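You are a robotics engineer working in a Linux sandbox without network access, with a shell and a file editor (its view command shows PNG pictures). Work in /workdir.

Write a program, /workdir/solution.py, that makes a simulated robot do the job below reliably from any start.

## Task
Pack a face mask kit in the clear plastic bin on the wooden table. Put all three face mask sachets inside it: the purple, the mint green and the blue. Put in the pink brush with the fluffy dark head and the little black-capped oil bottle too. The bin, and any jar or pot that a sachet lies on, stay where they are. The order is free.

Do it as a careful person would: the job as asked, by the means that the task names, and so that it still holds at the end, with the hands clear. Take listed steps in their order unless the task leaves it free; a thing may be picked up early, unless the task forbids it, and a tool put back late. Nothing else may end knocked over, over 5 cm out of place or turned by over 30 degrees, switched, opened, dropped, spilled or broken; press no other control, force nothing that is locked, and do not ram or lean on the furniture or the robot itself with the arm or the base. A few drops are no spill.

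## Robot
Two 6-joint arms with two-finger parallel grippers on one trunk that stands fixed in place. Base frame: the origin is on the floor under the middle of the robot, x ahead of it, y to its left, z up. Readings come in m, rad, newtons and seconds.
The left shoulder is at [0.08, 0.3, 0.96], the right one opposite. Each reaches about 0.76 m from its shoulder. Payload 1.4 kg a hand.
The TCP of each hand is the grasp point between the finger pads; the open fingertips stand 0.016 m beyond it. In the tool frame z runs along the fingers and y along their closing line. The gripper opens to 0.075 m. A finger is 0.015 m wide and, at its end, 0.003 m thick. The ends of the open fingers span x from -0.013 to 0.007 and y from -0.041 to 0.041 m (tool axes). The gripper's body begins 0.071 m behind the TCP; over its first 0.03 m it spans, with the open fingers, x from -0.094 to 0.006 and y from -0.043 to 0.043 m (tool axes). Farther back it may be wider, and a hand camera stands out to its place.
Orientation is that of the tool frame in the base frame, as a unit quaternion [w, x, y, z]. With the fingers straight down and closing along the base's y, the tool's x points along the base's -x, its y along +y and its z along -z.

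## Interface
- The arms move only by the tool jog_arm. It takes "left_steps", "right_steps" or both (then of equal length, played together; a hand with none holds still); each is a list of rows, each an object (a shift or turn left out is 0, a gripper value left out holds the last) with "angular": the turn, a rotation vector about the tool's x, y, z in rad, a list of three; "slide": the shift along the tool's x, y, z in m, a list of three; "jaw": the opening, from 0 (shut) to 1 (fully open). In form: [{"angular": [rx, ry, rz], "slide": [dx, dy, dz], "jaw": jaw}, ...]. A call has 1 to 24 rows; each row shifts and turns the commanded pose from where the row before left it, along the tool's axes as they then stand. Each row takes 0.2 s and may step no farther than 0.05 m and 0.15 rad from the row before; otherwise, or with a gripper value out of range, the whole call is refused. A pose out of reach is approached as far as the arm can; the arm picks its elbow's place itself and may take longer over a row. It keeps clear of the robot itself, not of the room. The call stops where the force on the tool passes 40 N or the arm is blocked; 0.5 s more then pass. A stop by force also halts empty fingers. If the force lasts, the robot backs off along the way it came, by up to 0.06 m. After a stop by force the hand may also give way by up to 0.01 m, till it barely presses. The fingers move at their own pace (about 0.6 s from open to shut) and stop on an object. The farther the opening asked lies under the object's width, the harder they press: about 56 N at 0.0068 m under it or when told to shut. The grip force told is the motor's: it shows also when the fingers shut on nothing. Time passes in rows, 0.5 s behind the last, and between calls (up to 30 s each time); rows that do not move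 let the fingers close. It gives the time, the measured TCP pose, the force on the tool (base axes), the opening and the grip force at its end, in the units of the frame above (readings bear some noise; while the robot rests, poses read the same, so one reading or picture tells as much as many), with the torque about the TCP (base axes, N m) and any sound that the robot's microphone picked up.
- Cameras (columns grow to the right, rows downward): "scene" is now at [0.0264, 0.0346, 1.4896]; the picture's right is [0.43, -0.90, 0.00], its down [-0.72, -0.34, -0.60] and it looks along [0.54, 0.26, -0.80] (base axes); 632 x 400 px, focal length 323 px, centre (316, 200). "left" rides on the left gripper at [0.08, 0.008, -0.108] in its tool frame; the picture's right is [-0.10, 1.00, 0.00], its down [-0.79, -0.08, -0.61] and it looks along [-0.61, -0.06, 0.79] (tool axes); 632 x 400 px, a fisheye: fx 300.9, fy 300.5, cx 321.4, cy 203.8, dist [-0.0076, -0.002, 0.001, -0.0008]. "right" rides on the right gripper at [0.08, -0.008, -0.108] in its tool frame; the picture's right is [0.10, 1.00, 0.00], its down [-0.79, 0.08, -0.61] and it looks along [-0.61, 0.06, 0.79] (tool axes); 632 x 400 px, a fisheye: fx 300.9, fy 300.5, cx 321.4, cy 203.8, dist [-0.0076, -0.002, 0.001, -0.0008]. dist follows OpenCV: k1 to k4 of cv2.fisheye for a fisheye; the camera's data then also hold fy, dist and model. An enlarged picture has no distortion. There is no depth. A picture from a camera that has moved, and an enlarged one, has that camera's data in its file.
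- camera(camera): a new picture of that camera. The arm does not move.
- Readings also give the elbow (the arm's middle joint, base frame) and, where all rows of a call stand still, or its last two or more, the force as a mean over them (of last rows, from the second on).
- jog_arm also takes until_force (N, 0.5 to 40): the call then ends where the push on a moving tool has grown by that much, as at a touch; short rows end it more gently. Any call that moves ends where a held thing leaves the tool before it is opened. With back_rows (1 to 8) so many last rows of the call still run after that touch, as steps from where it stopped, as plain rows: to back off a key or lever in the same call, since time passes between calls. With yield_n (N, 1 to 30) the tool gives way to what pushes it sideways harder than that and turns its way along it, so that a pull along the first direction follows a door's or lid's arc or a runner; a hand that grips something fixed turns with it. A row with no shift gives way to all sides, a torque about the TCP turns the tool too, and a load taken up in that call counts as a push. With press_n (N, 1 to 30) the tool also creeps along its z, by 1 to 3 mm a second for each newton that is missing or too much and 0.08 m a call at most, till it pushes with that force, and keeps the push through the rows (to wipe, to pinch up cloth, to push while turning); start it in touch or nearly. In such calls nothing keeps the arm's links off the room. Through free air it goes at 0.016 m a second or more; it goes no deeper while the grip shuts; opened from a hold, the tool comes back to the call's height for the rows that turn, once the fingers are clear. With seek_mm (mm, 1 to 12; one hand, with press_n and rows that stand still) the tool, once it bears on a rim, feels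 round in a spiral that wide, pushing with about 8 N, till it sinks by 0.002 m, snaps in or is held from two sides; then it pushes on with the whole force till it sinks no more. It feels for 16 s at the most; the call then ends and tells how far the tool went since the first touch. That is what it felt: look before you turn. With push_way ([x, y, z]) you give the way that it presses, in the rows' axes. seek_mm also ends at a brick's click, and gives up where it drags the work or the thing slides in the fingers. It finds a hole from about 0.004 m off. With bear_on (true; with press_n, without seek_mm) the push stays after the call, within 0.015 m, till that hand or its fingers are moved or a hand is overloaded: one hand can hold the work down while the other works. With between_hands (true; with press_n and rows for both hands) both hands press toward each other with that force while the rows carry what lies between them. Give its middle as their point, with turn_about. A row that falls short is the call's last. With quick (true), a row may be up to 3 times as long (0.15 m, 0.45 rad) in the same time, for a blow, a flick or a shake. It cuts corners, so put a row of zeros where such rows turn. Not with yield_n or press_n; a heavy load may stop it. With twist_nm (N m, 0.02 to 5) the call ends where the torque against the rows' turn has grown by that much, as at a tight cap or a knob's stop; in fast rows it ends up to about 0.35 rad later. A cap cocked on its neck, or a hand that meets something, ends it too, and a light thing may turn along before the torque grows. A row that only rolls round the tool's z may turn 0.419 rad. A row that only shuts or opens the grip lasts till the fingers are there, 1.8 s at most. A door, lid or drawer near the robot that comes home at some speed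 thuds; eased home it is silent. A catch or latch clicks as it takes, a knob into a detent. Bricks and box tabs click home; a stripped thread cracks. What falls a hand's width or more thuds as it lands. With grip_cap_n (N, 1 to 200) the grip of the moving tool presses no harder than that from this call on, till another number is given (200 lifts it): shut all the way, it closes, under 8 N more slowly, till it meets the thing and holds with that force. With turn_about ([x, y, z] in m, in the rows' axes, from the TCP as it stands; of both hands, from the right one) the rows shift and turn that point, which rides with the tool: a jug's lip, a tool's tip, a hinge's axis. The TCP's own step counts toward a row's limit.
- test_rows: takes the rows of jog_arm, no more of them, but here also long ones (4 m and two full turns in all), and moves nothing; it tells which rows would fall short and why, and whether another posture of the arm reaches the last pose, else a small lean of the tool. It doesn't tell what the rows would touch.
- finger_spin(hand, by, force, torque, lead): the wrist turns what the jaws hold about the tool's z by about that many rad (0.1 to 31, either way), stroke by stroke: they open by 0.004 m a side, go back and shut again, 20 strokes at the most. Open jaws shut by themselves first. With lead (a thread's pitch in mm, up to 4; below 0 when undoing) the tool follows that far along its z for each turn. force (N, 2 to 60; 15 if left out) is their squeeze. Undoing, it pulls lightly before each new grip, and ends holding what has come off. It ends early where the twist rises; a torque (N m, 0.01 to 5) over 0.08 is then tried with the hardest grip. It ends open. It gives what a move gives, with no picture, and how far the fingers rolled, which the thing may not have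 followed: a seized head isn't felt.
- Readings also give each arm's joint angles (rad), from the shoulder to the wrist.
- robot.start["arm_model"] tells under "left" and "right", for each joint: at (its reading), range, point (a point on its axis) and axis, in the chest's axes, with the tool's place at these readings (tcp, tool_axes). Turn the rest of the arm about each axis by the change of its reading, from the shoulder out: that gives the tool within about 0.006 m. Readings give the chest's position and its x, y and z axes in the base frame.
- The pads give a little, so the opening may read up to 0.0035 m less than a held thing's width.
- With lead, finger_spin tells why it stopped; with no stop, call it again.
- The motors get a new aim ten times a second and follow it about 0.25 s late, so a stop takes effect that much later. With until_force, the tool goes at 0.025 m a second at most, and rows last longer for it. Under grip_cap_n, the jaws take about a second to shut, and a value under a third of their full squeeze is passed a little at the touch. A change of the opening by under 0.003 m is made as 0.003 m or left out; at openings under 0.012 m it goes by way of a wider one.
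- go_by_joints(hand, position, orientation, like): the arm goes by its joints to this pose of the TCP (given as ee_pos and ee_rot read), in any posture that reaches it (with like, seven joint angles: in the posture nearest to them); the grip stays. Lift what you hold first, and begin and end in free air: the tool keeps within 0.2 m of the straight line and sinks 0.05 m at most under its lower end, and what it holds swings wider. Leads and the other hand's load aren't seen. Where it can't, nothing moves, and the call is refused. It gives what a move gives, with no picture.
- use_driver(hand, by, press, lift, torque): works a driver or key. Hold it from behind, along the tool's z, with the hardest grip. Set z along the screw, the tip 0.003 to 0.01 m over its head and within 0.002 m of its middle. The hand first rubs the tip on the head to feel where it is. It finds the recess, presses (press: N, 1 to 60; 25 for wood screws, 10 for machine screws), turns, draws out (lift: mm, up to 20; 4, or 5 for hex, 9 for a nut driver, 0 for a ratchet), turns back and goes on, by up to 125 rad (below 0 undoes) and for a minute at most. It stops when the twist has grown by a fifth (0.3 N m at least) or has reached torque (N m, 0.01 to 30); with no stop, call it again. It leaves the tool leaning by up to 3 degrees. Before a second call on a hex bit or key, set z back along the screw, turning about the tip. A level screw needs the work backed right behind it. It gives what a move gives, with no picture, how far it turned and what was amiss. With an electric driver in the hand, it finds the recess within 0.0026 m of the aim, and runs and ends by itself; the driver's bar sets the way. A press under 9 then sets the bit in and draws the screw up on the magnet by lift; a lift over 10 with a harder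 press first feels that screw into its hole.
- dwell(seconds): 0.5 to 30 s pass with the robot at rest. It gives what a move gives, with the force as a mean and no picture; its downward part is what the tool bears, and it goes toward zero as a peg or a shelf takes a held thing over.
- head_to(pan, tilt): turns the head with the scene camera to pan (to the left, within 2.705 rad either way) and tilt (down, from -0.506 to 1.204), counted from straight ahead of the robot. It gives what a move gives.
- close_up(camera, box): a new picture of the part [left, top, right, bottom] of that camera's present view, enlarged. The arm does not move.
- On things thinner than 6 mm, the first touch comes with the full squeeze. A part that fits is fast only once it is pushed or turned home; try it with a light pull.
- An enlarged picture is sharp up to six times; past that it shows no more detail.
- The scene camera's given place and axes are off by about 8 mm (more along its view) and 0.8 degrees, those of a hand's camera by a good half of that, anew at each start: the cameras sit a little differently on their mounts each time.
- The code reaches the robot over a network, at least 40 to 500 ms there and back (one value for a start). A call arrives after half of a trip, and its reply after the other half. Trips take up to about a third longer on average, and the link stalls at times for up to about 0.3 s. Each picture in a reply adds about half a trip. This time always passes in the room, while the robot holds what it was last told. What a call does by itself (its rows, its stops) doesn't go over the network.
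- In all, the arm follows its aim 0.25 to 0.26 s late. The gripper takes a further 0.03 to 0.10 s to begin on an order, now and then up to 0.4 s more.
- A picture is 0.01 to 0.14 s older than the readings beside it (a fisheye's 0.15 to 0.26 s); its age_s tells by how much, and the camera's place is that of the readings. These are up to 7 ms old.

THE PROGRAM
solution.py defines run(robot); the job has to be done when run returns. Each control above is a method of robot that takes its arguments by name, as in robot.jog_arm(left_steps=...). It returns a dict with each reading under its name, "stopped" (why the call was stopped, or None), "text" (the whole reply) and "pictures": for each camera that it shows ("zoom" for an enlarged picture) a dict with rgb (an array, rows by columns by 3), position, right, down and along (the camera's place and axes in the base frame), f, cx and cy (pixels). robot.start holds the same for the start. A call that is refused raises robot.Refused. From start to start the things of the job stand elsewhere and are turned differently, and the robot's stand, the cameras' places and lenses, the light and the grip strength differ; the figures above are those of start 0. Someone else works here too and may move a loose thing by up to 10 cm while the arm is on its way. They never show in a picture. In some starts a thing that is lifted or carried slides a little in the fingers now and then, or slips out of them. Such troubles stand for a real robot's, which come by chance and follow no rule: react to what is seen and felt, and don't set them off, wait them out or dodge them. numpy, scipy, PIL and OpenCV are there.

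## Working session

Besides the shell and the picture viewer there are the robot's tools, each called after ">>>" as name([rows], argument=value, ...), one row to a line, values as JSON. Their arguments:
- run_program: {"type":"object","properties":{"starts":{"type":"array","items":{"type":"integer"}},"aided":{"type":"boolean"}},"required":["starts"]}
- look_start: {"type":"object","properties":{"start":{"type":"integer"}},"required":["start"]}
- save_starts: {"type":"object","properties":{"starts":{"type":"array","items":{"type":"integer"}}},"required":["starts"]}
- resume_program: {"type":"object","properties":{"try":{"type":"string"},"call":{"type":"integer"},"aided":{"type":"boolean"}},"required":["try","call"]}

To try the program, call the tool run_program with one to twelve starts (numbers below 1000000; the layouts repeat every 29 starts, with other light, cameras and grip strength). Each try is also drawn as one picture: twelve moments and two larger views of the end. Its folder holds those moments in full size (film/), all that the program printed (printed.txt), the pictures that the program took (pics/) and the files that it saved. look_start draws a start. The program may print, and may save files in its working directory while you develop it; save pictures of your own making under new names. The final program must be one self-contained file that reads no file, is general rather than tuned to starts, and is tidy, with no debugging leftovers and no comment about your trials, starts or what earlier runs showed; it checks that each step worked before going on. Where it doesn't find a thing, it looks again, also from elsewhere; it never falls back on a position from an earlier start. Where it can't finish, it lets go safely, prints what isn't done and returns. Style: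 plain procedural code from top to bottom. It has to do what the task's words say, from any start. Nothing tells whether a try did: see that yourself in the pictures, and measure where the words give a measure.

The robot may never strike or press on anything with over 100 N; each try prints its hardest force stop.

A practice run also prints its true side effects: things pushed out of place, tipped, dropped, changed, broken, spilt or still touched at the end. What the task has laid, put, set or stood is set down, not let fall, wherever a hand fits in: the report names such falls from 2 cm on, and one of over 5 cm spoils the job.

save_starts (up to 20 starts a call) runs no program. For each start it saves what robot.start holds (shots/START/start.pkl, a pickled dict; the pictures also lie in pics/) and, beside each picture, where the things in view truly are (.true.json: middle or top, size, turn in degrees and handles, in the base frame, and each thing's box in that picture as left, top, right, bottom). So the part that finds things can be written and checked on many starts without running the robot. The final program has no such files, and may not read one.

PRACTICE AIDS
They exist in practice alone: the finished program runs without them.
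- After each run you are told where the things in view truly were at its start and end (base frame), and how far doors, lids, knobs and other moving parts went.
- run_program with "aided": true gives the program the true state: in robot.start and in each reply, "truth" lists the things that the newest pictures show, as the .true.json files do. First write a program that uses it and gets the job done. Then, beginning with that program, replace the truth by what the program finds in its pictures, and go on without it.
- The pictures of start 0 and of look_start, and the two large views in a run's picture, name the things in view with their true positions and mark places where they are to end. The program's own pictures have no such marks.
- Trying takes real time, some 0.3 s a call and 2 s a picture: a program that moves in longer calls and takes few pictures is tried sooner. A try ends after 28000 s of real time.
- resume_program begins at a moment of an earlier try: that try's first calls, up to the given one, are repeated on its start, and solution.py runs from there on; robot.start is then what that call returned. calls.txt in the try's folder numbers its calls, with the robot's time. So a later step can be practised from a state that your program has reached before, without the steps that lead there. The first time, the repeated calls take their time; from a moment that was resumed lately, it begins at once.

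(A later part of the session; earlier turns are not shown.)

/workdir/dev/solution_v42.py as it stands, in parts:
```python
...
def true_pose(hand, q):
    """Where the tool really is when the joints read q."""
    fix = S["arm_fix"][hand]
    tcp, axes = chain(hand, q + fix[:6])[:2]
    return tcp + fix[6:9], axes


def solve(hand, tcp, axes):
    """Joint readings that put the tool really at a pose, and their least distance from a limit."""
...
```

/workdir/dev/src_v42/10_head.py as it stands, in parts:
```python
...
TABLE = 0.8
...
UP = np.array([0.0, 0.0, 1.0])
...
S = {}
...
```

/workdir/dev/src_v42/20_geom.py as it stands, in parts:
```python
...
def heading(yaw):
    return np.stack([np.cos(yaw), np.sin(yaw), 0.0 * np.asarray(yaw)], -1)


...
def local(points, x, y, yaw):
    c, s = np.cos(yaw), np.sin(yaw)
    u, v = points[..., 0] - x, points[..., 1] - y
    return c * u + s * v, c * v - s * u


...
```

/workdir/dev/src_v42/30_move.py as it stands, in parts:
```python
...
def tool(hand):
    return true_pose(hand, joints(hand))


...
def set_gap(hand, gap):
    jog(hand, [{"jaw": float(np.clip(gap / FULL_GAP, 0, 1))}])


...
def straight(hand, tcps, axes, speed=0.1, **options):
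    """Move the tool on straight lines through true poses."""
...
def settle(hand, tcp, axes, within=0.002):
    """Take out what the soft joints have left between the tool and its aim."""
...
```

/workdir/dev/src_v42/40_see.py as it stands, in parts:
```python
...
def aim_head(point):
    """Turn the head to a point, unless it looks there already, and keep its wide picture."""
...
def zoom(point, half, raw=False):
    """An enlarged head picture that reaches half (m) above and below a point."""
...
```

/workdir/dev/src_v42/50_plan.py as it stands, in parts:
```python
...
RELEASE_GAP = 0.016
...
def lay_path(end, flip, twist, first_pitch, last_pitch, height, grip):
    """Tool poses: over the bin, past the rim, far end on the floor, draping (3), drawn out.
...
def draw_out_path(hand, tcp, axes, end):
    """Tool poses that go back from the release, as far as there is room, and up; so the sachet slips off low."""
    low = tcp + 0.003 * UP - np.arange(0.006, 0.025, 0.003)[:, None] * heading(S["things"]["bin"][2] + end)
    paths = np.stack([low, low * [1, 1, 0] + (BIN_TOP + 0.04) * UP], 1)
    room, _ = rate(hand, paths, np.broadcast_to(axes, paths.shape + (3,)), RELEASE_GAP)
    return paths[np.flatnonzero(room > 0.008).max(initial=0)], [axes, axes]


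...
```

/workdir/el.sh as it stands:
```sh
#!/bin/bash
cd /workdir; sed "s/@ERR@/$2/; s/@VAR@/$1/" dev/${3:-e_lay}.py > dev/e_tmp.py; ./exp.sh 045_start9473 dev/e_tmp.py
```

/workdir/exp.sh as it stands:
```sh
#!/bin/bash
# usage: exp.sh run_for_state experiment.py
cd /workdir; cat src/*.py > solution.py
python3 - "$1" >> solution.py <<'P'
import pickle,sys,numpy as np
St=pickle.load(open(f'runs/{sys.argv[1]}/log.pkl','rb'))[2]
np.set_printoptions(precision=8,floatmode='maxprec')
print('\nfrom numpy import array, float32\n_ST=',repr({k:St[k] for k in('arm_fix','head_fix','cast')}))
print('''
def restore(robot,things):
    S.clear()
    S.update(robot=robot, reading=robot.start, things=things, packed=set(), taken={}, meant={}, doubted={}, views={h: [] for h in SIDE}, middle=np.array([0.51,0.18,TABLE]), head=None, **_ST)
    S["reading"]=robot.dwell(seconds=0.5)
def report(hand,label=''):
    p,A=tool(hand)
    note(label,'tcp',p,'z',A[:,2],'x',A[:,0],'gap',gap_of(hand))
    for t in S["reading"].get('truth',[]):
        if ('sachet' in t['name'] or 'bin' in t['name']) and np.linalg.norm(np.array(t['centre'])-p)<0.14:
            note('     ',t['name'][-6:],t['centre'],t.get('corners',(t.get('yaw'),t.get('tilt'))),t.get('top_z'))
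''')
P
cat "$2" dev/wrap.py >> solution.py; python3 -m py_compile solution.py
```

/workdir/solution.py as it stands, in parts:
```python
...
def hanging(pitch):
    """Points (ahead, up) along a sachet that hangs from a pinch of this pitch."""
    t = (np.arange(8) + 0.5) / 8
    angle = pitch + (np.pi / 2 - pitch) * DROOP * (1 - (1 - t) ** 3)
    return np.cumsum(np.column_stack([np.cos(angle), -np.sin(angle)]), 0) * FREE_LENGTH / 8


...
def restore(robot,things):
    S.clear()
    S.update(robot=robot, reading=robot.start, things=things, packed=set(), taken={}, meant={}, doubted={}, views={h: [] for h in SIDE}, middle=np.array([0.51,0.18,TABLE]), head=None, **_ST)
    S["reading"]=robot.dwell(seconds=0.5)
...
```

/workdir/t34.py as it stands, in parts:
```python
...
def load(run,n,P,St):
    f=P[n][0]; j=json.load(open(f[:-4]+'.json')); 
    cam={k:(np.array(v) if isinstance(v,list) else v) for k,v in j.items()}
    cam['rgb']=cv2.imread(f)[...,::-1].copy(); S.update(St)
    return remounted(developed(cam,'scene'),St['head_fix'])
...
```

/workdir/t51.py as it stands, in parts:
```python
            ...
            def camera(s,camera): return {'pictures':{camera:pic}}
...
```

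View /workdir/m.png

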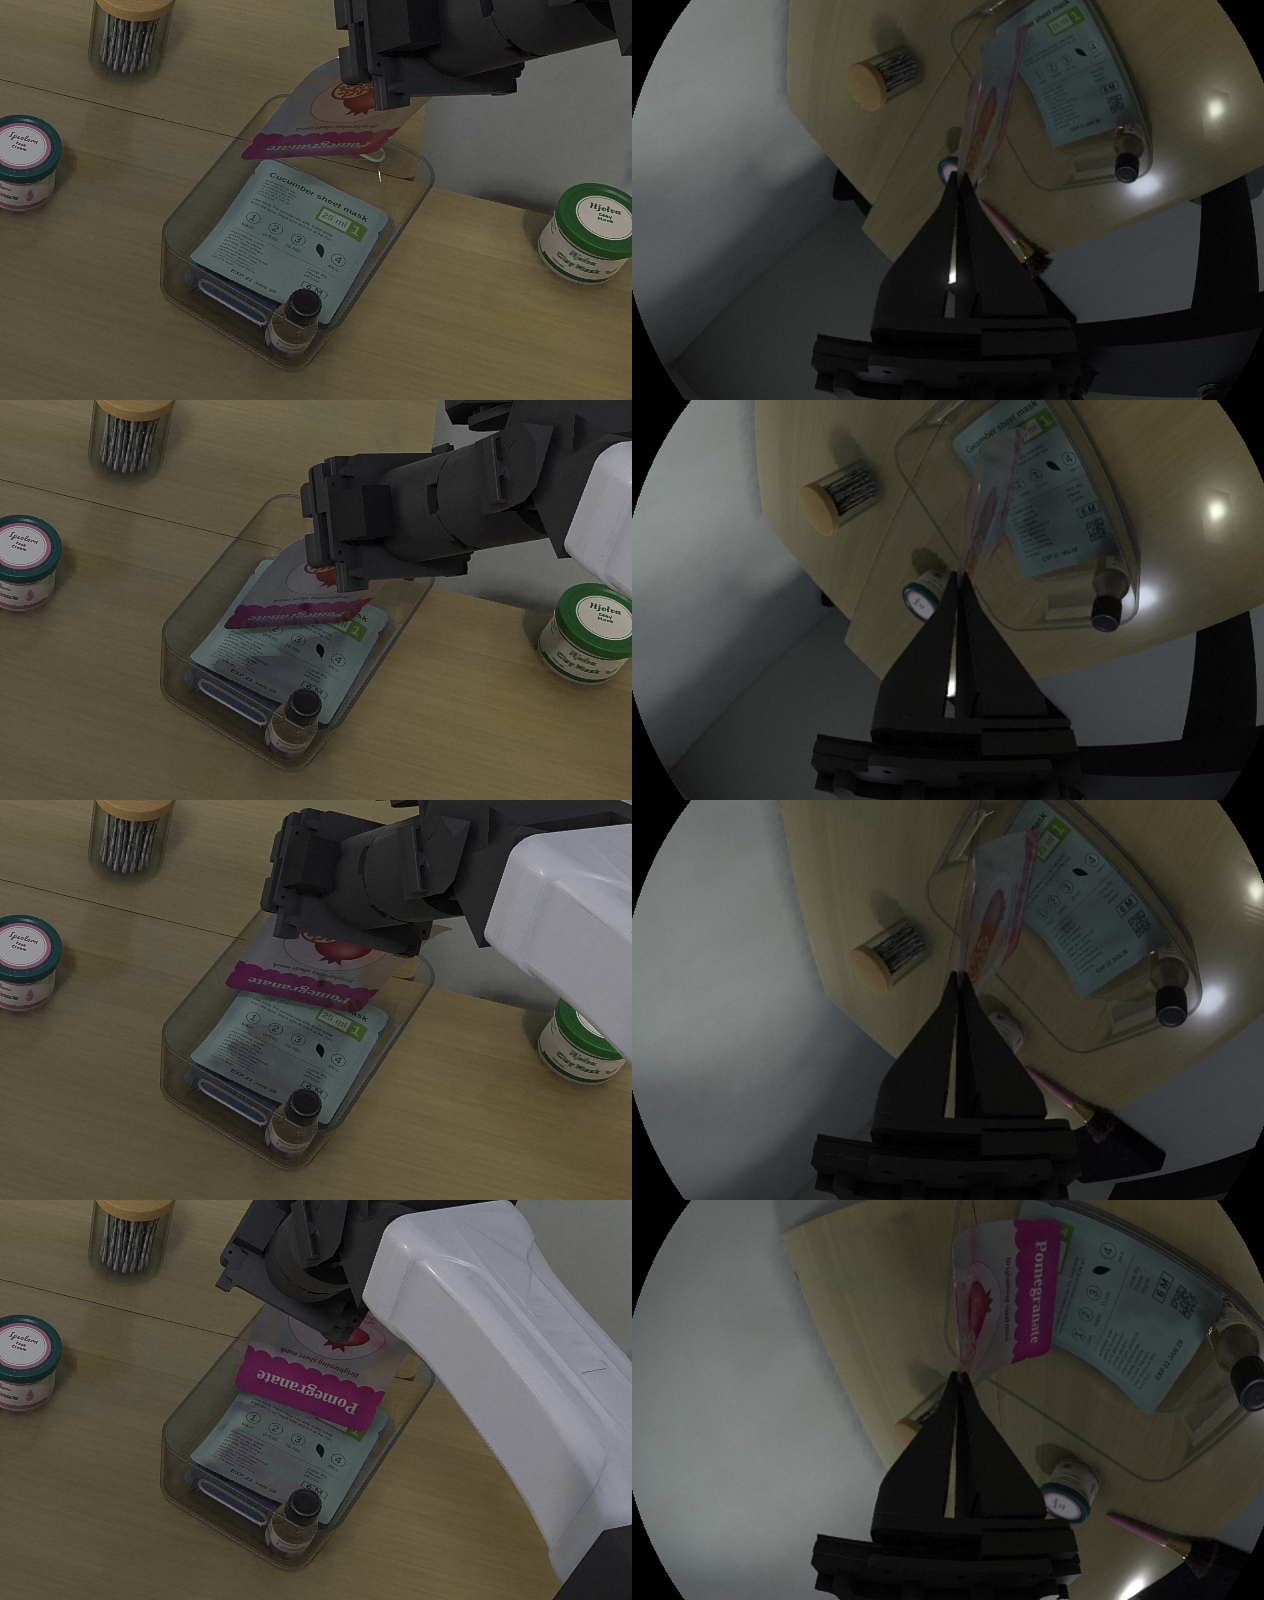

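```bash
cd /workdir && cat > dev/e_lay2.py <<'E'

ERR=@ERR@; VAR='@VAR@'
SNAPS=[]
def rep(label,b):
    r=S["robot"].camera(camera="scene"); p=tool('right')[0]
    f=lambda P:np.round(np.stack([*local(np.array(P),*b),np.array(P)[...,2]-0.803],-1)*1e3).astype(int).tolist()
    ts=sorted([t for t in r['truth'] if 'sachet' in t['name']],key=lambda t:-t['centre'][2])
    print(label,'tcp',f(p),'mid',f(ts[0]['centre']),sorted(f(ts[0]['corners']),key=lambda c:c[2]),[f(t['centre']) for t in ts[1:]] if label=='end' else '')
    import PIL.Image as I
    SNAPS.append(cv2.resize(zoom(np.r_[b[:2],TABLE+0.06],0.13)['rgb'],(474,300)))
    I.fromarray(np.hstack(SNAPS)).save('snaps.png')
def run(robot):
    hand='right'
    restore(robot,{'bin':np.array([0.5758,-0.0511,2.8192]),'bottle':(np.array([0.483,-0.065,0.845]),UP)})
    S['packed']={'blue','mint','bottle'}; aim_head(S['middle'])
    way=(np.pi,1,0.75,0.9599,1.152,0.044); grip=(0.2631,-1,0.0003)
    b=S['things']['bin']+[0,0,np.pi]; left=heading(b[2]+np.pi/2); ahead=heading(b[2])
    tcp,axes=lay_path(*way,grip)
    tcp=tcp+ERR*left
    if ERR: straight(hand,tcp[0],axes[0])
    straight(hand, tcp[1], axes[1], 0.06)
    P=dict(kv.split('=') for kv in VAR.split(','))
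    h,fw,w=[float(P.get(k,0))/1000 for k in 'hfw']
    hover=tcp[2]+h*UP+fw*ahead
    straight(hand, hover, axes[2], 0.06); rep('hover',b)
    if w:
        straight(hand, [hover+w*left,hover-w*left,hover], [axes[2]]*3, 0.04); rep('wig',b)
    straight(hand, tcp[2], axes[2], 0.06)
    rep('touch',b)
    straight(hand, tcp[3:6], axes[3:6], 0.06)
    settle(hand, tcp[5], axes[5], 0.004)
    set_gap(hand, RELEASE_GAP)
    straight(hand, *draw_out_path(hand, tcp[5], axes[5], way[0]), 0.06); rep('end',b)
E
./el.sh h=38,f=15 0 e_lay2
```

```text
(no output)
```

>>> resume_program(try="042_start9473", call=169, aided=true)

```text
start 9473: the program ran to its end; ended at 350 s after 16 calls; force stops 0; side effects: none; picture: runs/048_start9473/film.png
truly, at the start (base frame, m): face mask sachet middle [0.66, -0.281, 0.855], turned -90.0 degrees; clear organiser bin middle [0.576, -0.05, 0.837], turned -109.0 degrees; face mask sachet middle [0.76, 0.129, 0.897], turned -90.0 degrees; face mask sachet middle [0.58, 0.179, 0.855], turned -90.0 degrees; makeup brush middle [0.438, 0.226, 0.816], turned -175.0 degrees; oil dropper bottle middle [0.47, -0.251, 0.84], turned -90.0 degrees; lid middle [0.47, -0.251, 0.874], turned -90.0 degrees; lid middle [0.58, 0.179, 0.848], turned -90.0 degrees; face cream jar middle [0.58, 0.179, 0.825], turned -90.0 degrees; lid middle [0.66, -0.281, 0.848], turned -90.0 degrees; clay mask jar middle [0.66, -0.281, 0.825], turned -90.0 degrees; cotton bud pot middle [0.76, 0.129, 0.847], turned -90.0 degrees
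truly, at the end (base frame, m): face mask sachet middle [0.585, -0.052, 0.818]; clear organiser bin middle [0.574, -0.049, 0.837], turned -109.0 degrees; face mask sachet middle [0.583, -0.053, 0.814]; face mask sachet middle [0.581, -0.054, 0.806]; makeup brush middle [0.438, 0.226, 0.816], turned -175.0 degrees; oil dropper bottle middle [0.483, -0.064, 0.845], turned -74.0 degrees; lid middle [0.476, -0.064, 0.878], turned -74.0 degrees; lid middle [0.58, 0.179, 0.848], turned -91.0 degrees; face cream jar middle [0.58, 0.179, 0.825], turned -91.0 degrees; cotton bud pot middle [0.76, 0.129, 0.847], turned -90.0 degrees; lid middle [0.66, -0.281, 0.848], turned -90.0 degrees
hover tcp [27, -17, 139] mid [60, -7, 79] [[93, -60, 70], [77, 51, 86], [32, -77, 130], [16, 34, 145]] 
touch tcp [29, -1, 125] mid [64, -1, 70] [[94, -56, 71], [91, 57, 75], [25, -61, 119], [24, 52, 128]] 
end tcp [-55, 2, 98] mid [9, 2, 15] [[87, -53, 10], [86, 59, 11], [-68, 58, 28], [-65, -55, 33]] [[7, 0, 11], [6, -1, 3]]
```

```bash
cd /workdir && d=$(ls -d runs/*_start9473 | tail -1); cat $d/printed.txt; cp $d/snaps.png m.png
```

```text
hover tcp [27, -17, 139] mid [60, -7, 79] [[93, -60, 70], [77, 51, 86], [32, -77, 130], [16, 34, 145]] 
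touch tcp [29, -1, 125] mid [64, -1, 70] [[94, -56, 71], [91, 57, 75], [25, -61, 119], [24, 52, 128]] 
end tcp [-55, 2, 98] mid [9, 2, 15] [[87, -53, 10], [86, 59, 11], [-68, 58, 28], [-65, -55, 33]] [[7, 0, 11], [6, -1, 3]]
```

View /workdir/m.png

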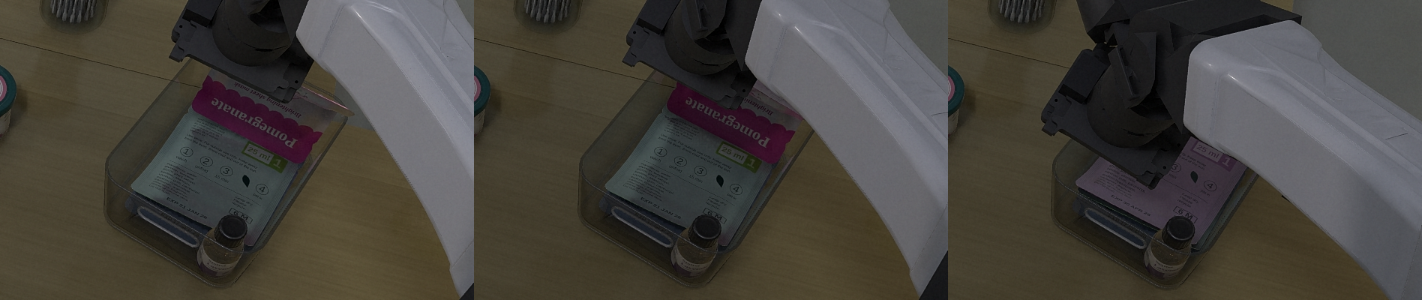

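```bash
cd /workdir && cat > t70.py <<'E'
import pickle,sys,numpy as np
np.set_printoptions(precision=3,suppress=True,linewidth=200)
import importlib.util
sp=importlib.util.spec_from_file_location('s','dev/solution_v42.py'); s=importlib.util.module_from_spec(sp); sp.loader.exec_module(s)
St=pickle.load(open('runs/045_start9473/log.pkl','rb'))[2]
s.S.update(St); s.S['things']={'bin':np.array([0.5758,-0.0511,2.8192]),'bottle':(np.array([0.483,-0.065,0.845]),s.UP)}; s.S['packed']={'blue','mint','bottle'}
b=s.S['things']['bin']+[0,0,np.pi]
f=lambda P:np.round(np.stack([*s.local(np.array(P),*b),np.array(P)[...,2]-0.803],-1)*1e3).astype(int).tolist()
way=(np.pi,1,0.75,0.9599,1.152,0.044); grip=(0.2631,-1,0.0003)
tcp,axes=s.lay_path(*way,grip); q,m=s.solve('right',tcp,axes)
for p,qq,mm in zip(tcp,q,m): print('plan',f(p),qq,round(mm,3))
for run in sys.argv[1:]:
    print(run)
    for n,k,st,r in pickle.load(open(f'runs/{run}/log.pkl','rb'))[1]:
        if k in('jog_arm','dwell'):
            q=np.delete(r['right_joint angles'],2); print(n,k,st[-30:],r['clock'],f(s.true_pose('right',q)[0]),q,r['right_contact_force'],r['right_finger_gap'])
E
python3 t70.py 046_start9473 047_start9473 048_start9473; cat runs/048_start9473/log.txt | cut -c1-300
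```

```text
plan [-1, -30, 241] [ 0.423  0.619  0.918  1.006  1.333 -1.605] 0.454
plan [-1, -30, 184] [ 0.423  0.577  1.214  0.752  1.333 -1.605] 0.454
plan [32, 2, 145] [ 0.553  1.013  0.611  0.915  1.86  -0.892] 0.191
plan [-1, 2, 114] [ 0.588  0.907  0.895  0.792  1.838 -0.833] 0.475
plan [-26, 2, 84] [ 0.611  0.881  1.035  0.728  1.806 -0.786] 0.615
plan [-35, 2, 54] [ 0.61   0.915  1.067  0.704  1.76  -0.763] 0.647
plan [-40, 2, 112] [ 0.619  0.872  0.916  0.9    1.764 -0.755] 0.496
046_start9473
1 dwell run>restore 331.8 [0, -30, 244] [ 0.424  0.63   0.888  1.025  1.337 -1.604] [-1.4, -0.9, -0.1] 0.0019
3 jog_arm run>straight>follow>jog 334.2 [-1, -29, 173] [ 0.426  0.6    1.211  0.752  1.335 -1.602] [7.8, 2.9, 2.7] 0.0019
4 jog_arm run>straight>follow>jog 336.8 [32, 4, 159] [ 0.552  0.976  0.637  0.895  1.848 -0.904] [2.7, 1.9, 1.0] 0.0019
6 jog_arm run>straight>follow>jog 340.3 [-33, 4, 59] [ 0.613  0.916  1.049  0.716  1.773 -0.759] [0.2, -0.9, 1.3] 0.0019
7 jog_arm run>settle>straight>follow>jog 341.2 [-35, 4, 54] [ 0.611  0.915  1.07   0.696  1.758 -0.761] [5.5, 3.7, 2.2] 0.0019
8 jog_arm run>set_gap>jog 342.2 [-35, 3, 53] [ 0.609  0.916  1.07   0.696  1.754 -0.759] [0.0, 0.6, 1.4] 0.0158
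9 jog_arm run>straight>follow>jog 344.7 [-56, 0, 92] [ 0.641  0.852  1.018  0.855  1.77  -0.742] [-0.6, 0.0, -2.8] 0.0158
047_start9473
1 dwell run>restore 331.8 [0, -30, 244] [ 0.424  0.63   0.888  1.025  1.337 -1.604] [-1.4, -0.9, -0.1] 0.0019
5 dwell run>snap>hand_picture 335.0 [0, -30, 244] [ 0.424  0.63   0.888  1.025  1.337 -1.604] [-2.1, -1.1, 0.5] 0.0019
8 jog_arm run>straight>follow>jog 338.2 [-1, -29, 171] [ 0.426  0.6    1.215  0.75   1.335 -1.602] [6.2, 1.9, 1.4] 0.0019
10 dwell run>snap>hand_picture 339.7 [-1, -29, 171] [ 0.426  0.6    1.215  0.75   1.335 -1.602] [5.4, 2.0, -0.3] 0.0019
13 jog_arm run>straight>follow>jog 342.8 [14, -15, 175] [ 0.496  0.679  1.103  0.695  1.588 -1.25 ] [-7.9, -5.2, -2.2] 0.0019
15 dwell run>snap>hand_picture 344.2 [14, -15, 175] [ 0.496  0.679  1.103  0.695  1.588 -1.25 ] [-5.9, -3.3, -1.4] 0.0019
18 jog_arm run>straight>follow>jog 347.2 [36, 4, 150] [ 0.552  1.035  0.555  0.934  1.866 -0.892] [-1.7, -0.3, -0.6] 0.0019
20 dwell run>snap>hand_picture 348.6 [35, 5, 150] [ 0.553  1.035  0.555  0.934  1.866 -0.892] [-3.9, -2.7, -1.2] 0.0019
048_start9473
1 dwell run>restore 331.8 [0, -30, 244] [ 0.424  0.63   0.888  1.025  1.337 -1.604] [-1.4, -0.9, -0.1] 0.0019
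4 jog_arm run>straight>follow>jog 335.6 [-1, -29, 173] [ 0.426  0.602  1.206  0.759  1.335 -1.602] [4.9, 2.1, 1.7] 0.0019
5 jog_arm run>straight>follow>jog 338.9 [27, -17, 139] [ 0.531  1.1    0.417  1.134  1.827 -0.927] [-1.1, -1.3, 1.0] 0.0019
8 jog_arm run>straight>follow>jog 340.6 [29, -1, 125] [ 0.555  1.044  0.614  0.929  1.868 -0.885] [10.6, 7.0, 0.7] 0.0019
11 jog_arm run>straight>follow>jog 344.3 [-29, 3, 72] [ 0.607  0.888  1.059  0.703  1.775 -0.764] [-1.4, -1.5, 0.6] 0.0019
12 jog_arm run>settle>straight>follow>jog 345.2 [-36, 3, 53] [ 0.611  0.92   1.061  0.71   1.758 -0.761] [4.5, 3.9, 2.0] 0.0019
13 jog_arm run>set_gap>jog 346.7 [-37, 1, 51] [ 0.611  0.922  1.061  0.719  1.758 -0.761] [-4.1, -3.1, -0.3] 0.0158
14 jog_arm run>straight>follow>jog 349.2 [-55, 2, 98] [ 0.642  0.833  1.038  0.826  1.77  -0.74 ] [-2.1, -0.9, -1.5] 0.0158
cpu 0.9551 fix {left:[ 0.0022  0.0081  0.0177  0.0264  0.0136 -0.0027  0.0088 -0.0036  0.0089  0.0027 -0.0003  0.0034 -0.0085 -0.0028 -0.0032], right:[-0.0034 -0.0008  0.0045 -0.0137 -0.0299  0.0273 -0.0025 -0.0077  0.0032 -0.0029 -0.0001 -0.0026 -0.0048  0.0008  0.0029]} [ 0.005  -0.002  -0.0093 -0
```

```bash
cd /workdir && cat > t71.py <<'E'
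import pickle,sys,numpy as np
import importlib.util
sp=importlib.util.spec_from_file_location('s','dev/solution_v42.py'); s=importlib.util.module_from_spec(sp); sp.loader.exec_module(s)
b=np.array([0.5758,-0.0511,2.8192+np.pi])
f=lambda P:np.round(np.stack([*s.local(np.array(P),*b),np.array(P)[...,2]-0.803],-1)*1e3).astype(int).tolist()
for i in range(4):
    a,h,T,(p,A),q=pickle.load(open(f'runs/047_start9473/snap_{i}.pkl','rb'))
    print(i,'tcp',f(p))
    for t in T:
        if 'sachet' in t['name']: print('   ',f(t['centre']),f(t['corners']),{k:v for k,v in t.items() if k not in('centre','corners','name','box')})
E
python3 t71.py; cat t65.py; cat dev/layouts.py | head -40; ls t*.py | tr '\n' ' '
```

```text
0 tcp [0, -30, 244]
    [15, -6, 173] [[62, -23, 91], [-21, 53, 107], [-39, 4, 252], [43, -72, 236]] {'top_z': 1.056}
    [8, 1, 12] [[83, 61, 6], [-69, 53, 28], [-62, -60, 31], [89, -52, 8]] {'top_z': 0.837}
    [8, 0, 3] [[84, 58, 5], [-72, 53, 1], [-68, -61, 3], [87, -55, 4]] {'top_z': 0.809}
1 tcp [-1, -29, 171]
    [12, -7, 100] [[59, -24, 17], [-25, 52, 32], [-40, 4, 179], [42, -72, 163]] {'top_z': 0.983}
    [8, 1, 12] [[83, 61, 6], [-69, 53, 28], [-62, -60, 31], [89, -52, 8]] {'top_z': 0.837}
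    [8, 0, 3] [[84, 58, 5], [-72, 53, 1], [-68, -61, 3], [87, -55, 4]] {'top_z': 0.809}
2 tcp [14, -15, 175]
    [29, 1, 102] [[61, -44, 86], [9, 68, 35], [-14, 29, 182], [40, -69, 165]] {'top_z': 0.987}
    [8, 1, 12] [[83, 61, 6], [-69, 53, 28], [-62, -60, 31], [89, -52, 8]] {'top_z': 0.837}
    [8, 0, 3] [[84, 58, 5], [-72, 53, 1], [-68, -61, 3], [87, -55, 4]] {'top_z': 0.809}
3 tcp [35, 5, 150]
    [56, 9, 82] [[59, 68, 77], [29, 65, 15], [44, -56, 146], [85, -42, 71]] {'top_z': 0.96}
    [8, 1, 12] [[83, 61, 6], [-69, 53, 28], [-62, -60, 31], [89, -52, 8]] {'top_z': 0.837}
    [8, 0, 3] [[84, 58, 5], [-72, 53, 1], [-68, -61, 3], [87, -55, 4]] {'top_z': 0.809}
import sys,glob,pickle,re,numpy as np
from t62 import M,S
np.set_printoptions(precision=0,suppress=True,linewidth=220)
for r in sorted(sum([glob.glob(f'runs/{a}_*') for a in sys.argv[1:]],[])):
    T0,L,St=pickle.load(open(r+'/log.pkl','rb')); S.update(St)
    heads=re.findall(r'REP ==== (\w+) (\w+) \(([^)]*)\) \(([^)]*)\)',open(r+'/log.txt').read())
    reps=[i for i,l in enumerate(L) if l[2].endswith('_rep')]
    for k,(name,hand,g,w) in enumerate(heads):
        w=np.array(w.split(','),float); g=np.array(g.split(','),float)
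        for j,lab in ((0,'over'),(1,'touch')):
            i=reps[5*k+j]; tr=L[i][3]['truth']; b=[t for t in tr if 'bin' in t['name']]
            b=St['things']['bin'].copy(); b[2]+=w[0]
            rd=[l[3] for l in L[:i] if l[1]=='jog_arm'][-1]; p=M.true_pose(hand,np.delete(rd[hand+'_joint angles'],2))[0]
            t=max([t for t in tr if 'sachet' in t['name'] and np.linalg.norm(np.array(t['centre'])-p)<0.1],key=lambda t:t['centre'][2])
            f=lambda P:np.stack([*M.local(np.array(P),*b),np.array(P)[...,2]-0.803],-1)*1e3
            c=f(t['corners']); c=c[np.argsort(c[:,2])]
            if j: print(r[-4:],name[:4],hand[0],f'sk{np.degrees(g[0]):4.0f} sg{g[1]:2.0f} tw{w[2]:5.2f} p{np.degrees(w[3]):.0f}',lab,'tcp',f(p),'mid',f(t['centre']),'low',c[0],c[1],'top v',c[2:,1].mean().round())
import json,numpy as np
def layout(s):
    T={}
    for c in ['scene','left','right']:
        for t in json.load(open(f'/workdir/shots/{s}/pics/000_{c}.true.json'))['things']: T[(t['name'],tuple(t['centre']))]=t
    return from_truth(list(T.values()))
def from_truth(T):
    th={}
    P=min([t['centre'] for t in T if 'sachet' in t['name']],key=lambda c:c[1])
    for n,o in(('purple',(0,0,0.856)),('blue',(-0.08,0.46,0.856)),('mint',(0.1,0.41,0.898))):
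        th[n]=np.array([P[0]+o[0],P[1]+o[1],0,o[2]]); th[n+' support']=np.array([P[0]+o[0],P[1]+o[1],o[2]-0.003])
    for t in T:
        c=t['centre']; a=np.radians(t.get('yaw',0))
        if 'bin' in t['name']: th['bin']=np.array([c[0],c[1],a+np.pi/2])
        if 'brush' in t['name']: th['brush']=(np.array([c[0],c[1],0.81]),np.array([np.cos(a),np.sin(a),0.07]))
        if 'bottle' in t['name']: th['bottle']=(np.array([c[0],c[1],0.8415]),np.array([0,0,1.]))
    return th
t.py t10.py t11.py t12.py t13.py t14.py t15.py t16.py t17.py t18.py t19.py t2.py t20.py t21.py t22.py t23.py t24.py t25.py t26.py t27.py t28.py t29.py t3.py t30.py t31.py t32.py t33.py t34.py t35.py t36.py t37.py t38.py t39.py t4.py t40.py t41.py t42.py t43.py t44.py t45.py t46.py t47.py t48.py t49.py t5.py t50.py t51.py t52.py t53.py t6.py t60.py t61.py t62.py t63.py t64.py t65.py t7.py t70.py t71.py t8.py t8b.py t9.py tr.py tr2.py tr3.py 
```

```bash
cd /workdir && grep -l "REP ====" runs/*/log.txt | cut -d/ -f2 | tr '\n' ' '; cat t62.py | head -30; python3 t65.py 038 039 043 044 045 2>&1 | tail -70
```

```text
038_start9379 038_start9382 039_start9371 039_start9379 039_start9382 039_start9385 045_start9456 045_start9473 import sys,json,glob,importlib.util,numpy as np,cv2
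sp=importlib.util.spec_from_file_location('sol','solution.py'); M=importlib.util.module_from_spec(sp); sp.loader.exec_module(M); S=M.S
np.set_printoptions(precision=3,suppress=True,linewidth=200)
def raw(f):
    j=json.load(open(f[:-3]+'json')); c={k:(np.array(v) if isinstance(v,list) else v) for k,v in j.items()}; c['rgb']=cv2.imread(f)[...,::-1].copy(); return c
if __name__=='__main__':
    r='runs/041_start9427/pics/'
    S['cast']={}; M.developed(raw(sorted(glob.glob(r+'*_scene.png'))[1]),'scene')
    ims=[]
    for n in (149,151,175,177,203,205,206,207,208,236,238,239,240,241):
        cam=M.developed(raw(f'{r}{n}_zoom.png'),'scene'); sc,p=M.see_on_table(cam,'bottle'); print(n,round(cam['f']),round(sc,2),p)
        im=cam['rgb'][...,::-1].copy()
        if p is not None:
            a,b=M.project(cam,np.array([p[0]-0.04*p[1],p[0]+0.04*p[1]])).astype(int); cv2.line(im,tuple(a),tuple(b),(0,0,255),1)
        im=cv2.resize(im,(400,253)); cv2.putText(im,f'{n} {sc:.2f}',(4,16),0,0.55,(0,255,255),2); ims.append(im)
    while len(ims)%4: ims.append(ims[0]*0)
    cv2.imwrite('m.png',np.vstack([np.hstack(ims[i:i+4]) for i in range(0,len(ims),4)]))
9379 blue l sk  30 sg-1 tw 0.75 p55 touch tcp [ 21.  -1. 135.] mid [36.  4. 77.] low [47. 60. 17.] [ 51. -53.  18.] top v 3.0
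9379 mint l sk -45 sg 1 tw-0.75 p55 touch tcp [ 30.   1. 141.] mid [52. -7. 81.] low [ 62. -67.  25.] [75. 46. 38.] top v -1.0
9379 purp r sk -15 sg 1 tw-0.75 p55 touch tcp [ 34.  17. 150.] mid [64.  1. 88.] low [86. 56. 12.] [ 91. -57.  16.] top v 2.0
9382 blue l sk -15 sg 1 tw-0.75 p55 touch tcp [ 17.  -2. 140.] mid [35. -3. 82.] low [60. 50.  6.] [ 58. -63.  11.] top v 2.0
9382 mint l sk  15 sg-1 tw 0.75 p55 touch tcp [ 30.   1. 143.] mid [50.  8. 81.] low [ 67. -48.  22.] [54. 64. 39.] top v 6.0
9382 purp l sk  15 sg-1 tw 0.75 p55 touch tcp [ 30.  16. 145.] mid [54. 11. 83.] low [60. 68. 58.] [ 79. -43.  59.] top v 6.0
9371 blue l sk  30 sg-1 tw 0.75 p55 touch tcp [ 21. -12. 135.] mid [55.  3. 73.] low [83. 62.  2.] [ 90. -51.   2.] top v 0.0
9371 mint l sk -30 sg 1 tw-0.75 p55 touch tcp [ 32.  29. 140.] mid [57. 16. 87.] low [ 92. -32.  47.] [93. 77. 77.] top v 3.0
9371 purp r sk -15 sg 1 tw-0.75 p55 touch tcp [ 31.  18. 153.] mid [54.  6. 95.] low [ 78. -49.  19.] [75. 64. 21.] top v 4.0
9379 blue l sk  31 sg-1 tw 0.75 p55 touch tcp [ 22.   1. 134.] mid [43.  5. 75.] low [67. 62.  2.] [ 69. -51.   2.] top v 4.0
9379 mint l sk -45 sg 1 tw-0.75 p55 touch tcp [ 30.   2. 139.] mid [53. -1. 80.] low [72. 58.  6.] [ 73. -55.  20.] top v -4.0
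9379 purp r sk -15 sg 1 tw-0.75 p55 touch tcp [ 34.  18. 149.] mid [57. -2. 92.] low [85. 49. 15.] [ 80. -63.  21.] top v 3.0
9382 blue l sk -15 sg 1 tw-0.75 p55 touch tcp [ 14.  -1. 137.] mid [32. -3. 80.] low [57. 48.  2.] [ 52. -65.   8.] top v 1.0
9382 mint l sk  15 sg-1 tw 0.75 p55 touch tcp [ 30.   3. 142.] mid [57.  7. 80.] low [ 78. -47.  38.] [65. 65. 56.] top v 5.0
9382 purp l sk  15 sg-1 tw 0.75 p55 touch tcp [ 31.  15. 142.] mid [57.  9. 82.] low [69. 67. 58.] [ 81. -46.  59.] top v 7.0
9385 blue l sk -15 sg 1 tw-0.75 p55 touch tcp [ 17.  -1. 134.] mid [39. -2. 79.] low [62. 55.  5.] [ 65. -58.   6.] top v -2.0
9385 mint l sk -16 sg 1 tw-0.75 p55 touch tcp [ 29.   9. 141.] mid [50. -7. 82.] low [71. 48.  6.] [ 70. -64.   7.] top v -6.0
9385 purp l sk  -0 sg 1 tw-0.75 p55 touch tcp [ 30.  13. 146.] mid [49. -3. 90.] low [71. 53. 14.] [ 71. -60.  16.] top v -2.0
Traceback (most recent call last):
  File "/workdir/t65.py", line 5, in <module>
    T0,L,St=pickle.load(open(r+'/log.pkl','rb')); S.update(St)
                        ~~~~^^^^^^^^^^^^^^^^^^^
FileNotFoundError: [Errno 2] No such file or directory: 'runs/043_start9473/log.pkl'
```

```bash
cd /workdir && cp dev/solution_v42.py solution.py && cat > t72.py <<'E'
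import sys,glob,pickle,re,os,numpy as np
from t62 import M,S
np.set_printoptions(precision=0,suppress=True,linewidth=220)
for r in sorted(sum([glob.glob(f'runs/{a}_*') for a in sys.argv[1:]],[])):
    if not os.path.exists(r+'/log.pkl'): continue
    T0,L,St=pickle.load(open(r+'/log.pkl','rb')); S.update(St)
    heads=re.findall(r'REP ==== (\w+) (\w+) \(([^)]*)\) \(([^)]*)\)',open(r+'/log.txt').read())
    reps=[i for i,l in enumerate(L) if l[2].endswith('_rep')]
    for k,(name,hand,g,w) in enumerate(heads):
        w=np.array(w.split(','),float); g=np.array(g.split(','),float)
        i=reps[5*k]; tr=L[i][3]['truth']
        b=St['things']['bin'].copy(); b[2]+=w[0]
        rd=[l[3] for l in L[:i] if l[1]=='jog_arm'][-1]; p,A=M.true_pose(hand,np.delete(rd[hand+'_joint angles'],2))
        t=max([t for t in tr if 'sachet' in t['name'] and np.linalg.norm(np.array(t['centre'])-p)<0.1],key=lambda t:t['centre'][2])
        f=lambda P:np.stack([*M.local(np.array(P),p[0],p[1],b[2]+w[2]),np.array(P)[...,2]-p[2]],-1)*1e3+[0,w[1]*g[2]*1e3,0]
        c=f(t['corners']); c=c[np.argsort(c[:,2])]
        lo=c[:2][np.argsort(c[:2,1])]; hi=c[2:][np.argsort(c[2:,1])]
        print(r[-4:],name[:4],hand[0],f'sk{np.degrees(g[0]):4.0f} sg{g[1]:2.0f} of{g[2]*1e3:4.0f} tw{w[2]:5.2f} p{np.degrees(w[3]):.0f}','low',lo.mean(0),'d',lo[1]-lo[0],'top',hi.mean(0),'d',hi[1]-hi[0],'model',M.hanging(w[3])[-1]*1e3)
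E
python3 t72.py 038 039 045
```

```text
9379 blue l sk  30 sg-1 of  -1 tw 0.75 p55 low [  36.    6. -134.] d [ -2. 113.   2.] top [-12.   3.  13.] d [ -2. 113.   2.] model [  47. -134.]
9379 mint l sk -45 sg 1 of  -0 tw-0.75 p55 low [  53.  -10. -132.] d [  1. 112.  -6.] top [-7. -1. 10.] d [  2. 113.  -6.] model [  47. -134.]
9379 purp r sk -15 sg 1 of  15 tw-0.75 p55 low [  59.    4. -134.] d [ -5. 113.   3.] top [-7. -2.  5.] d [ -5. 113.   2.] model [  47. -134.]
9382 blue l sk -15 sg 1 of   0 tw-0.75 p55 low [  46.    1. -130.] d [ -2. 113.  -2.] top [-12.   3.  13.] d [ -2. 113.  -2.] model [  47. -134.]
9382 mint l sk  15 sg-1 of  -1 tw 0.75 p55 low [  49.    4. -135.] d [  1. 113.   3.] top [-8.  1.  9.] d [  0. 113.   3.] model [  47. -134.]
9382 purp l sk  15 sg-1 of  14 tw 0.75 p55 low [  49.   11. -138.] d [ -3. 113.   5.] top [-7.  3.  6.] d [ -4. 112.   5.] model [  47. -134.]
9371 blue l sk  30 sg-1 of -14 tw 0.75 p55 low [  47.    7. -137.] d [ -9. 113.   2.] top [-10.  -1.   6.] d [ -8. 112.   4.] model [  47. -134.]
9371 mint l sk -30 sg 1 of  30 tw-0.75 p55 low [  47.    8. -139.] d [  0. 113.   6.] top [-11.   1.   4.] d [ -0. 112.   6.] model [  47. -134.]
9371 purp r sk -15 sg 1 of  15 tw-0.75 p55 low [  42.    8. -136.] d [  0. 113.  10.] top [-12.  -4.   7.] d [  0. 113.   9.] model [  47. -134.]
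9379 blue l sk  31 sg-1 of   2 tw 0.75 p55 low [  37.    6. -134.] d [ -0. 113.   2.] top [-11.   3.  12.] d [ -0. 113.   2.] model [  47. -134.]
9379 mint l sk -45 sg 1 of  -0 tw-0.75 p55 low [  55.   -3. -132.] d [ -2. 114.   0.] top [-7. -3. 10.] d [ -2. 113.  -1.] model [  47. -134.]
9379 purp r sk -15 sg 1 of  15 tw-0.75 p55 low [  49.   -8. -131.] d [  4. 112.  -3.] top [-12.  -2.  11.] d [  5. 113.  -3.] model [  47. -134.]
9382 blue l sk -15 sg 1 of  -1 tw-0.75 p55 low [  51.   -1. -129.] d [ -2. 113.  -3.] top [-11.   1.  12.] d [ -2. 113.  -2.] model [  47. -134.]
9382 mint l sk  15 sg-1 of  -1 tw 0.75 p55 low [  51.    4. -136.] d [ -1. 113.   4.] top [-5. -0.  7.] d [ -0. 114.   3.] model [  47. -134.]
9382 purp l sk  15 sg-1 of  13 tw 0.75 p55 low [  51.    5. -136.] d [ -0. 112.   1.] top [-6.  3.  8.] d [ -1. 113.   1.] model [  47. -134.]
9385 blue l sk -15 sg 1 of  -1 tw-0.75 p55 low [  46.    4. -128.] d [ -3. 113.   1.] top [-12.   1.  15.] d [ -2. 113.   1.] model [  47. -134.]
9385 mint l sk -16 sg 1 of  13 tw-0.75 p55 low [  44.    2. -134.] d [ -0. 113.   1.] top [-9.  1. 11.] d [ -1. 114.   1.] model [  47. -134.]
9385 purp l sk  -0 sg 1 of  16 tw-0.75 p55 low [  45.    5. -130.] d [ -2. 113.   1.] top [-11.   2.  13.] d [ -2. 113.   0.] model [  47. -134.]
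9456 blue r sk  15 sg-1 of   1 tw 0.75 p55 low [  39.    1. -138.] d [ -3. 113.   2.] top [-11.  -3.   7.] d [ -3. 113.   2.] model [  47. -134.]
9456 mint l sk  -0 sg 1 of   1 tw-0.75 p55 low [  48.   11. -135.] d [ -4. 113.   4.] top [-6.  5.  9.] d [ -3. 113.   4.] model [  47. -134.]
9456 purp r sk  -0 sg-1 of   1 tw 0.75 p55 low [  41.   -8. -132.] d [  2. 113.  -4.] top [-16.  -2.  11.] d [  2. 113.  -4.] model [  47. -134.]
9473 blue r sk  15 sg-1 of -14 tw 0.75 p55 low [  44.   -1. -136.] d [ -1. 112.  -2.] top [-8.  2.  9.] d [ -1. 113.  -2.] model [  47. -134.]
9473 mint l sk  15 sg-1 of  14 tw-0.75 p35 low [  57.    9. -126.] d [ -3. 113.   6.] top [-19.   1.   5.] d [ -3. 113.   5.] model [  71. -122.]
9473 purp r sk  15 sg-1 of   0 tw 0.75 p55 low [  45.   -8. -135.] d [  6. 113.  -5.] top [-8.  1.  9.] d [  7. 112.  -4.] model [  47. -134.]
```

```bash
cd /workdir && python3 - <<'E'
s=open('dev/e_lay2.py').read()
a=s.index("    tcp=tcp+ERR*left"); 
s=s[:a]+'''    P=dict(kv.split('=') for kv in VAR.split(','))
    bias,fw=[float(P.get(k,0))/1000 for k in 'bf']
    tcp=tcp+ERR*left
    tcp[:6]-=bias*np.array([0.5,1,1,0.67,0.33,0])[:,None]*left
    if ERR: straight(hand,tcp[0],axes[0])
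    straight(hand, tcp[1], axes[1], 0.06)
    if fw: straight(hand, tcp[1]+fw*ahead, axes[1], 0.06)
    straight(hand, tcp[2], axes[2], 0.06)
    rep('touch',b)
    straight(hand, tcp[3:6], axes[3:6], 0.06)
    settle(hand, tcp[5], axes[5], 0.004)
    set_gap(hand, RELEASE_GAP)
    straight(hand, *draw_out_path(hand, tcp[5], axes[5], way[0]), 0.06); rep('end',b)
'''
open('dev/e_lay3.py','w').write(s)
E
./el.sh b=6 0 e_lay3
```

```text
(no output)
```

>>> resume_program(try="042_start9473", call=169, aided=true)

```text
start 9473: the program ran to its end; ended at 346 s after 12 calls; force stops 0; side effects: none; picture: runs/049_start9473/film.png
truly, at the start (base frame, m): face mask sachet middle [0.66, -0.281, 0.855], turned -90.0 degrees; clear organiser bin middle [0.576, -0.05, 0.837], turned -109.0 degrees; face mask sachet middle [0.76, 0.129, 0.897], turned -90.0 degrees; face mask sachet middle [0.58, 0.179, 0.855], turned -90.0 degrees; makeup brush middle [0.438, 0.226, 0.816], turned -175.0 degrees; oil dropper bottle middle [0.47, -0.251, 0.84], turned -90.0 degrees; lid middle [0.47, -0.251, 0.874], turned -90.0 degrees; lid middle [0.58, 0.179, 0.848], turned -90.0 degrees; face cream jar middle [0.58, 0.179, 0.825], turned -90.0 degrees; lid middle [0.66, -0.281, 0.848], turned -90.0 degrees; clay mask jar middle [0.66, -0.281, 0.825], turned -90.0 degrees; cotton bud pot middle [0.76, 0.129, 0.847], turned -90.0 degrees
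truly, at the end (base frame, m): face mask sachet middle [0.58, -0.049, 0.817]; clear organiser bin middle [0.574, -0.049, 0.837], turned -109.0 degrees; face mask sachet middle [0.583, -0.053, 0.814]; face mask sachet middle [0.581, -0.054, 0.806]; makeup brush middle [0.438, 0.226, 0.816], turned -175.0 degrees; oil dropper bottle middle [0.483, -0.065, 0.845], turned -74.0 degrees; lid middle [0.477, -0.064, 0.878], turned -74.0 degrees; lid middle [0.58, 0.179, 0.848], turned -91.0 degrees; face cream jar middle [0.58, 0.179, 0.825], turned -91.0 degrees; lid middle [0.66, -0.281, 0.848], turned -90.0 degrees; cotton bud pot middle [0.76, 0.129, 0.847], turned -90.0 degrees
touch tcp [33, -3, 160] mid [54, 6, 88] [[30, 65, 21], [49, 65, 69], [81, -44, 76], [46, -62, 152]] 
end tcp [-56, 1, 94] mid [3, 3, 14] [[44, 64, 9], [56, -49, 10], [-59, 53, 23], [-48, -59, 23]] [[7, 0, 11], [6, -1, 3]]
```

```bash
cd /workdir && ./el.sh b=10 0 e_lay3
```

```text
(no output)
```

>>> resume_program(try="042_start9473", call=169, aided=true)

```text
start 9473: the program ran to its end; ended at 346 s after 12 calls; force stops 0; side effects: none; picture: runs/050_start9473/film.png
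truly, at the start (base frame, m): face mask sachet middle [0.66, -0.281, 0.855], turned -90.0 degrees; clear organiser bin middle [0.576, -0.05, 0.837], turned -109.0 degrees; face mask sachet middle [0.76, 0.129, 0.897], turned -90.0 degrees; face mask sachet middle [0.58, 0.179, 0.855], turned -90.0 degrees; makeup brush middle [0.438, 0.226, 0.816], turned -175.0 degrees; oil dropper bottle middle [0.47, -0.251, 0.84], turned -90.0 degrees; lid middle [0.47, -0.251, 0.874], turned -90.0 degrees; lid middle [0.58, 0.179, 0.848], turned -90.0 degrees; face cream jar middle [0.58, 0.179, 0.825], turned -90.0 degrees; lid middle [0.66, -0.281, 0.848], turned -90.0 degrees; clay mask jar middle [0.66, -0.281, 0.825], turned -90.0 degrees; cotton bud pot middle [0.76, 0.129, 0.847], turned -90.0 degrees
truly, at the end (base frame, m): face mask sachet middle [0.585, -0.053, 0.818]; clear organiser bin middle [0.575, -0.049, 0.837], turned -109.0 degrees; face mask sachet middle [0.584, -0.053, 0.814]; face mask sachet middle [0.582, -0.054, 0.806]; makeup brush middle [0.438, 0.226, 0.816], turned -175.0 degrees; oil dropper bottle middle [0.484, -0.064, 0.845], turned -73.0 degrees; lid middle [0.477, -0.064, 0.878], turned -73.0 degrees; lid middle [0.58, 0.179, 0.848], turned -91.0 degrees; face cream jar middle [0.58, 0.179, 0.825], turned -91.0 degrees; lid middle [0.66, -0.281, 0.848], turned -90.0 degrees; cotton bud pot middle [0.76, 0.129, 0.847], turned -90.0 degrees
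touch tcp [35, -9, 158] mid [58, 1, 89] [[57, 63, 55], [81, -51, 75], [44, -67, 151], [24, 42, 167]] 
end tcp [-57, 1, 96] mid [9, 1, 15] [[86, 59, 11], [88, -54, 11], [-67, 57, 29], [-64, -57, 33]] [[7, 0, 11], [7, -1, 3]]
```

```bash
cd /workdir && sed -i 's/np.array(\[0.5,1,1,0.67,0.33,0\])/np.array([0.3,0.5,1,0.5,0.2,0])/' dev/e_lay3.py && ./el.sh b=36 0 e_lay3
```

```text
(no output)
```

>>> resume_program(try="042_start9473", call=169, aided=true)

```text
start 9473: the program ran to its end; ended at 348 s after 13 calls; force stops 0; side effects: none; picture: runs/051_start9473/film.png
truly, at the start (base frame, m): face mask sachet middle [0.66, -0.281, 0.855], turned -90.0 degrees; clear organiser bin middle [0.576, -0.05, 0.837], turned -109.0 degrees; face mask sachet middle [0.76, 0.129, 0.897], turned -90.0 degrees; face mask sachet middle [0.58, 0.179, 0.855], turned -90.0 degrees; makeup brush middle [0.438, 0.226, 0.816], turned -175.0 degrees; oil dropper bottle middle [0.47, -0.251, 0.84], turned -90.0 degrees; lid middle [0.47, -0.251, 0.874], turned -90.0 degrees; lid middle [0.58, 0.179, 0.848], turned -90.0 degrees; face cream jar middle [0.58, 0.179, 0.825], turned -90.0 degrees; lid middle [0.66, -0.281, 0.848], turned -90.0 degrees; clay mask jar middle [0.66, -0.281, 0.825], turned -90.0 degrees; cotton bud pot middle [0.76, 0.129, 0.847], turned -90.0 degrees
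truly, at the end (base frame, m): face mask sachet middle [0.586, -0.053, 0.819]; clear organiser bin middle [0.576, -0.049, 0.837], turned -109.0 degrees; face mask sachet middle [0.582, -0.052, 0.814]; face mask sachet middle [0.58, -0.052, 0.806]; makeup brush middle [0.438, 0.226, 0.816], turned -175.0 degrees; oil dropper bottle middle [0.485, -0.065, 0.845], turned -75.0 degrees; lid middle [0.48, -0.065, 0.879], turned -75.0 degrees; lid middle [0.58, 0.179, 0.848], turned -91.0 degrees; face cream jar middle [0.58, 0.179, 0.825], turned -91.0 degrees; cotton bud pot middle [0.76, 0.129, 0.847], turned -90.0 degrees; lid middle [0.66, -0.281, 0.848], turned -90.0 degrees
touch tcp [34, -31, 160] mid [60, -17, 90] [[62, 55, 27], [76, -73, 90], [42, -90, 147], [24, 19, 170]] 
end tcp [-56, 3, 98] mid [10, 1, 16] [[86, 60, 11], [88, -53, 11], [-67, 57, 30], [-63, -57, 34]] [[6, 1, 11], [4, 0, 3]]
```

```bash
cd /workdir && d=$(ls -d runs/*_start9473 | tail -1); cp $d/snaps.png m.png
```

```text
(no output)
```

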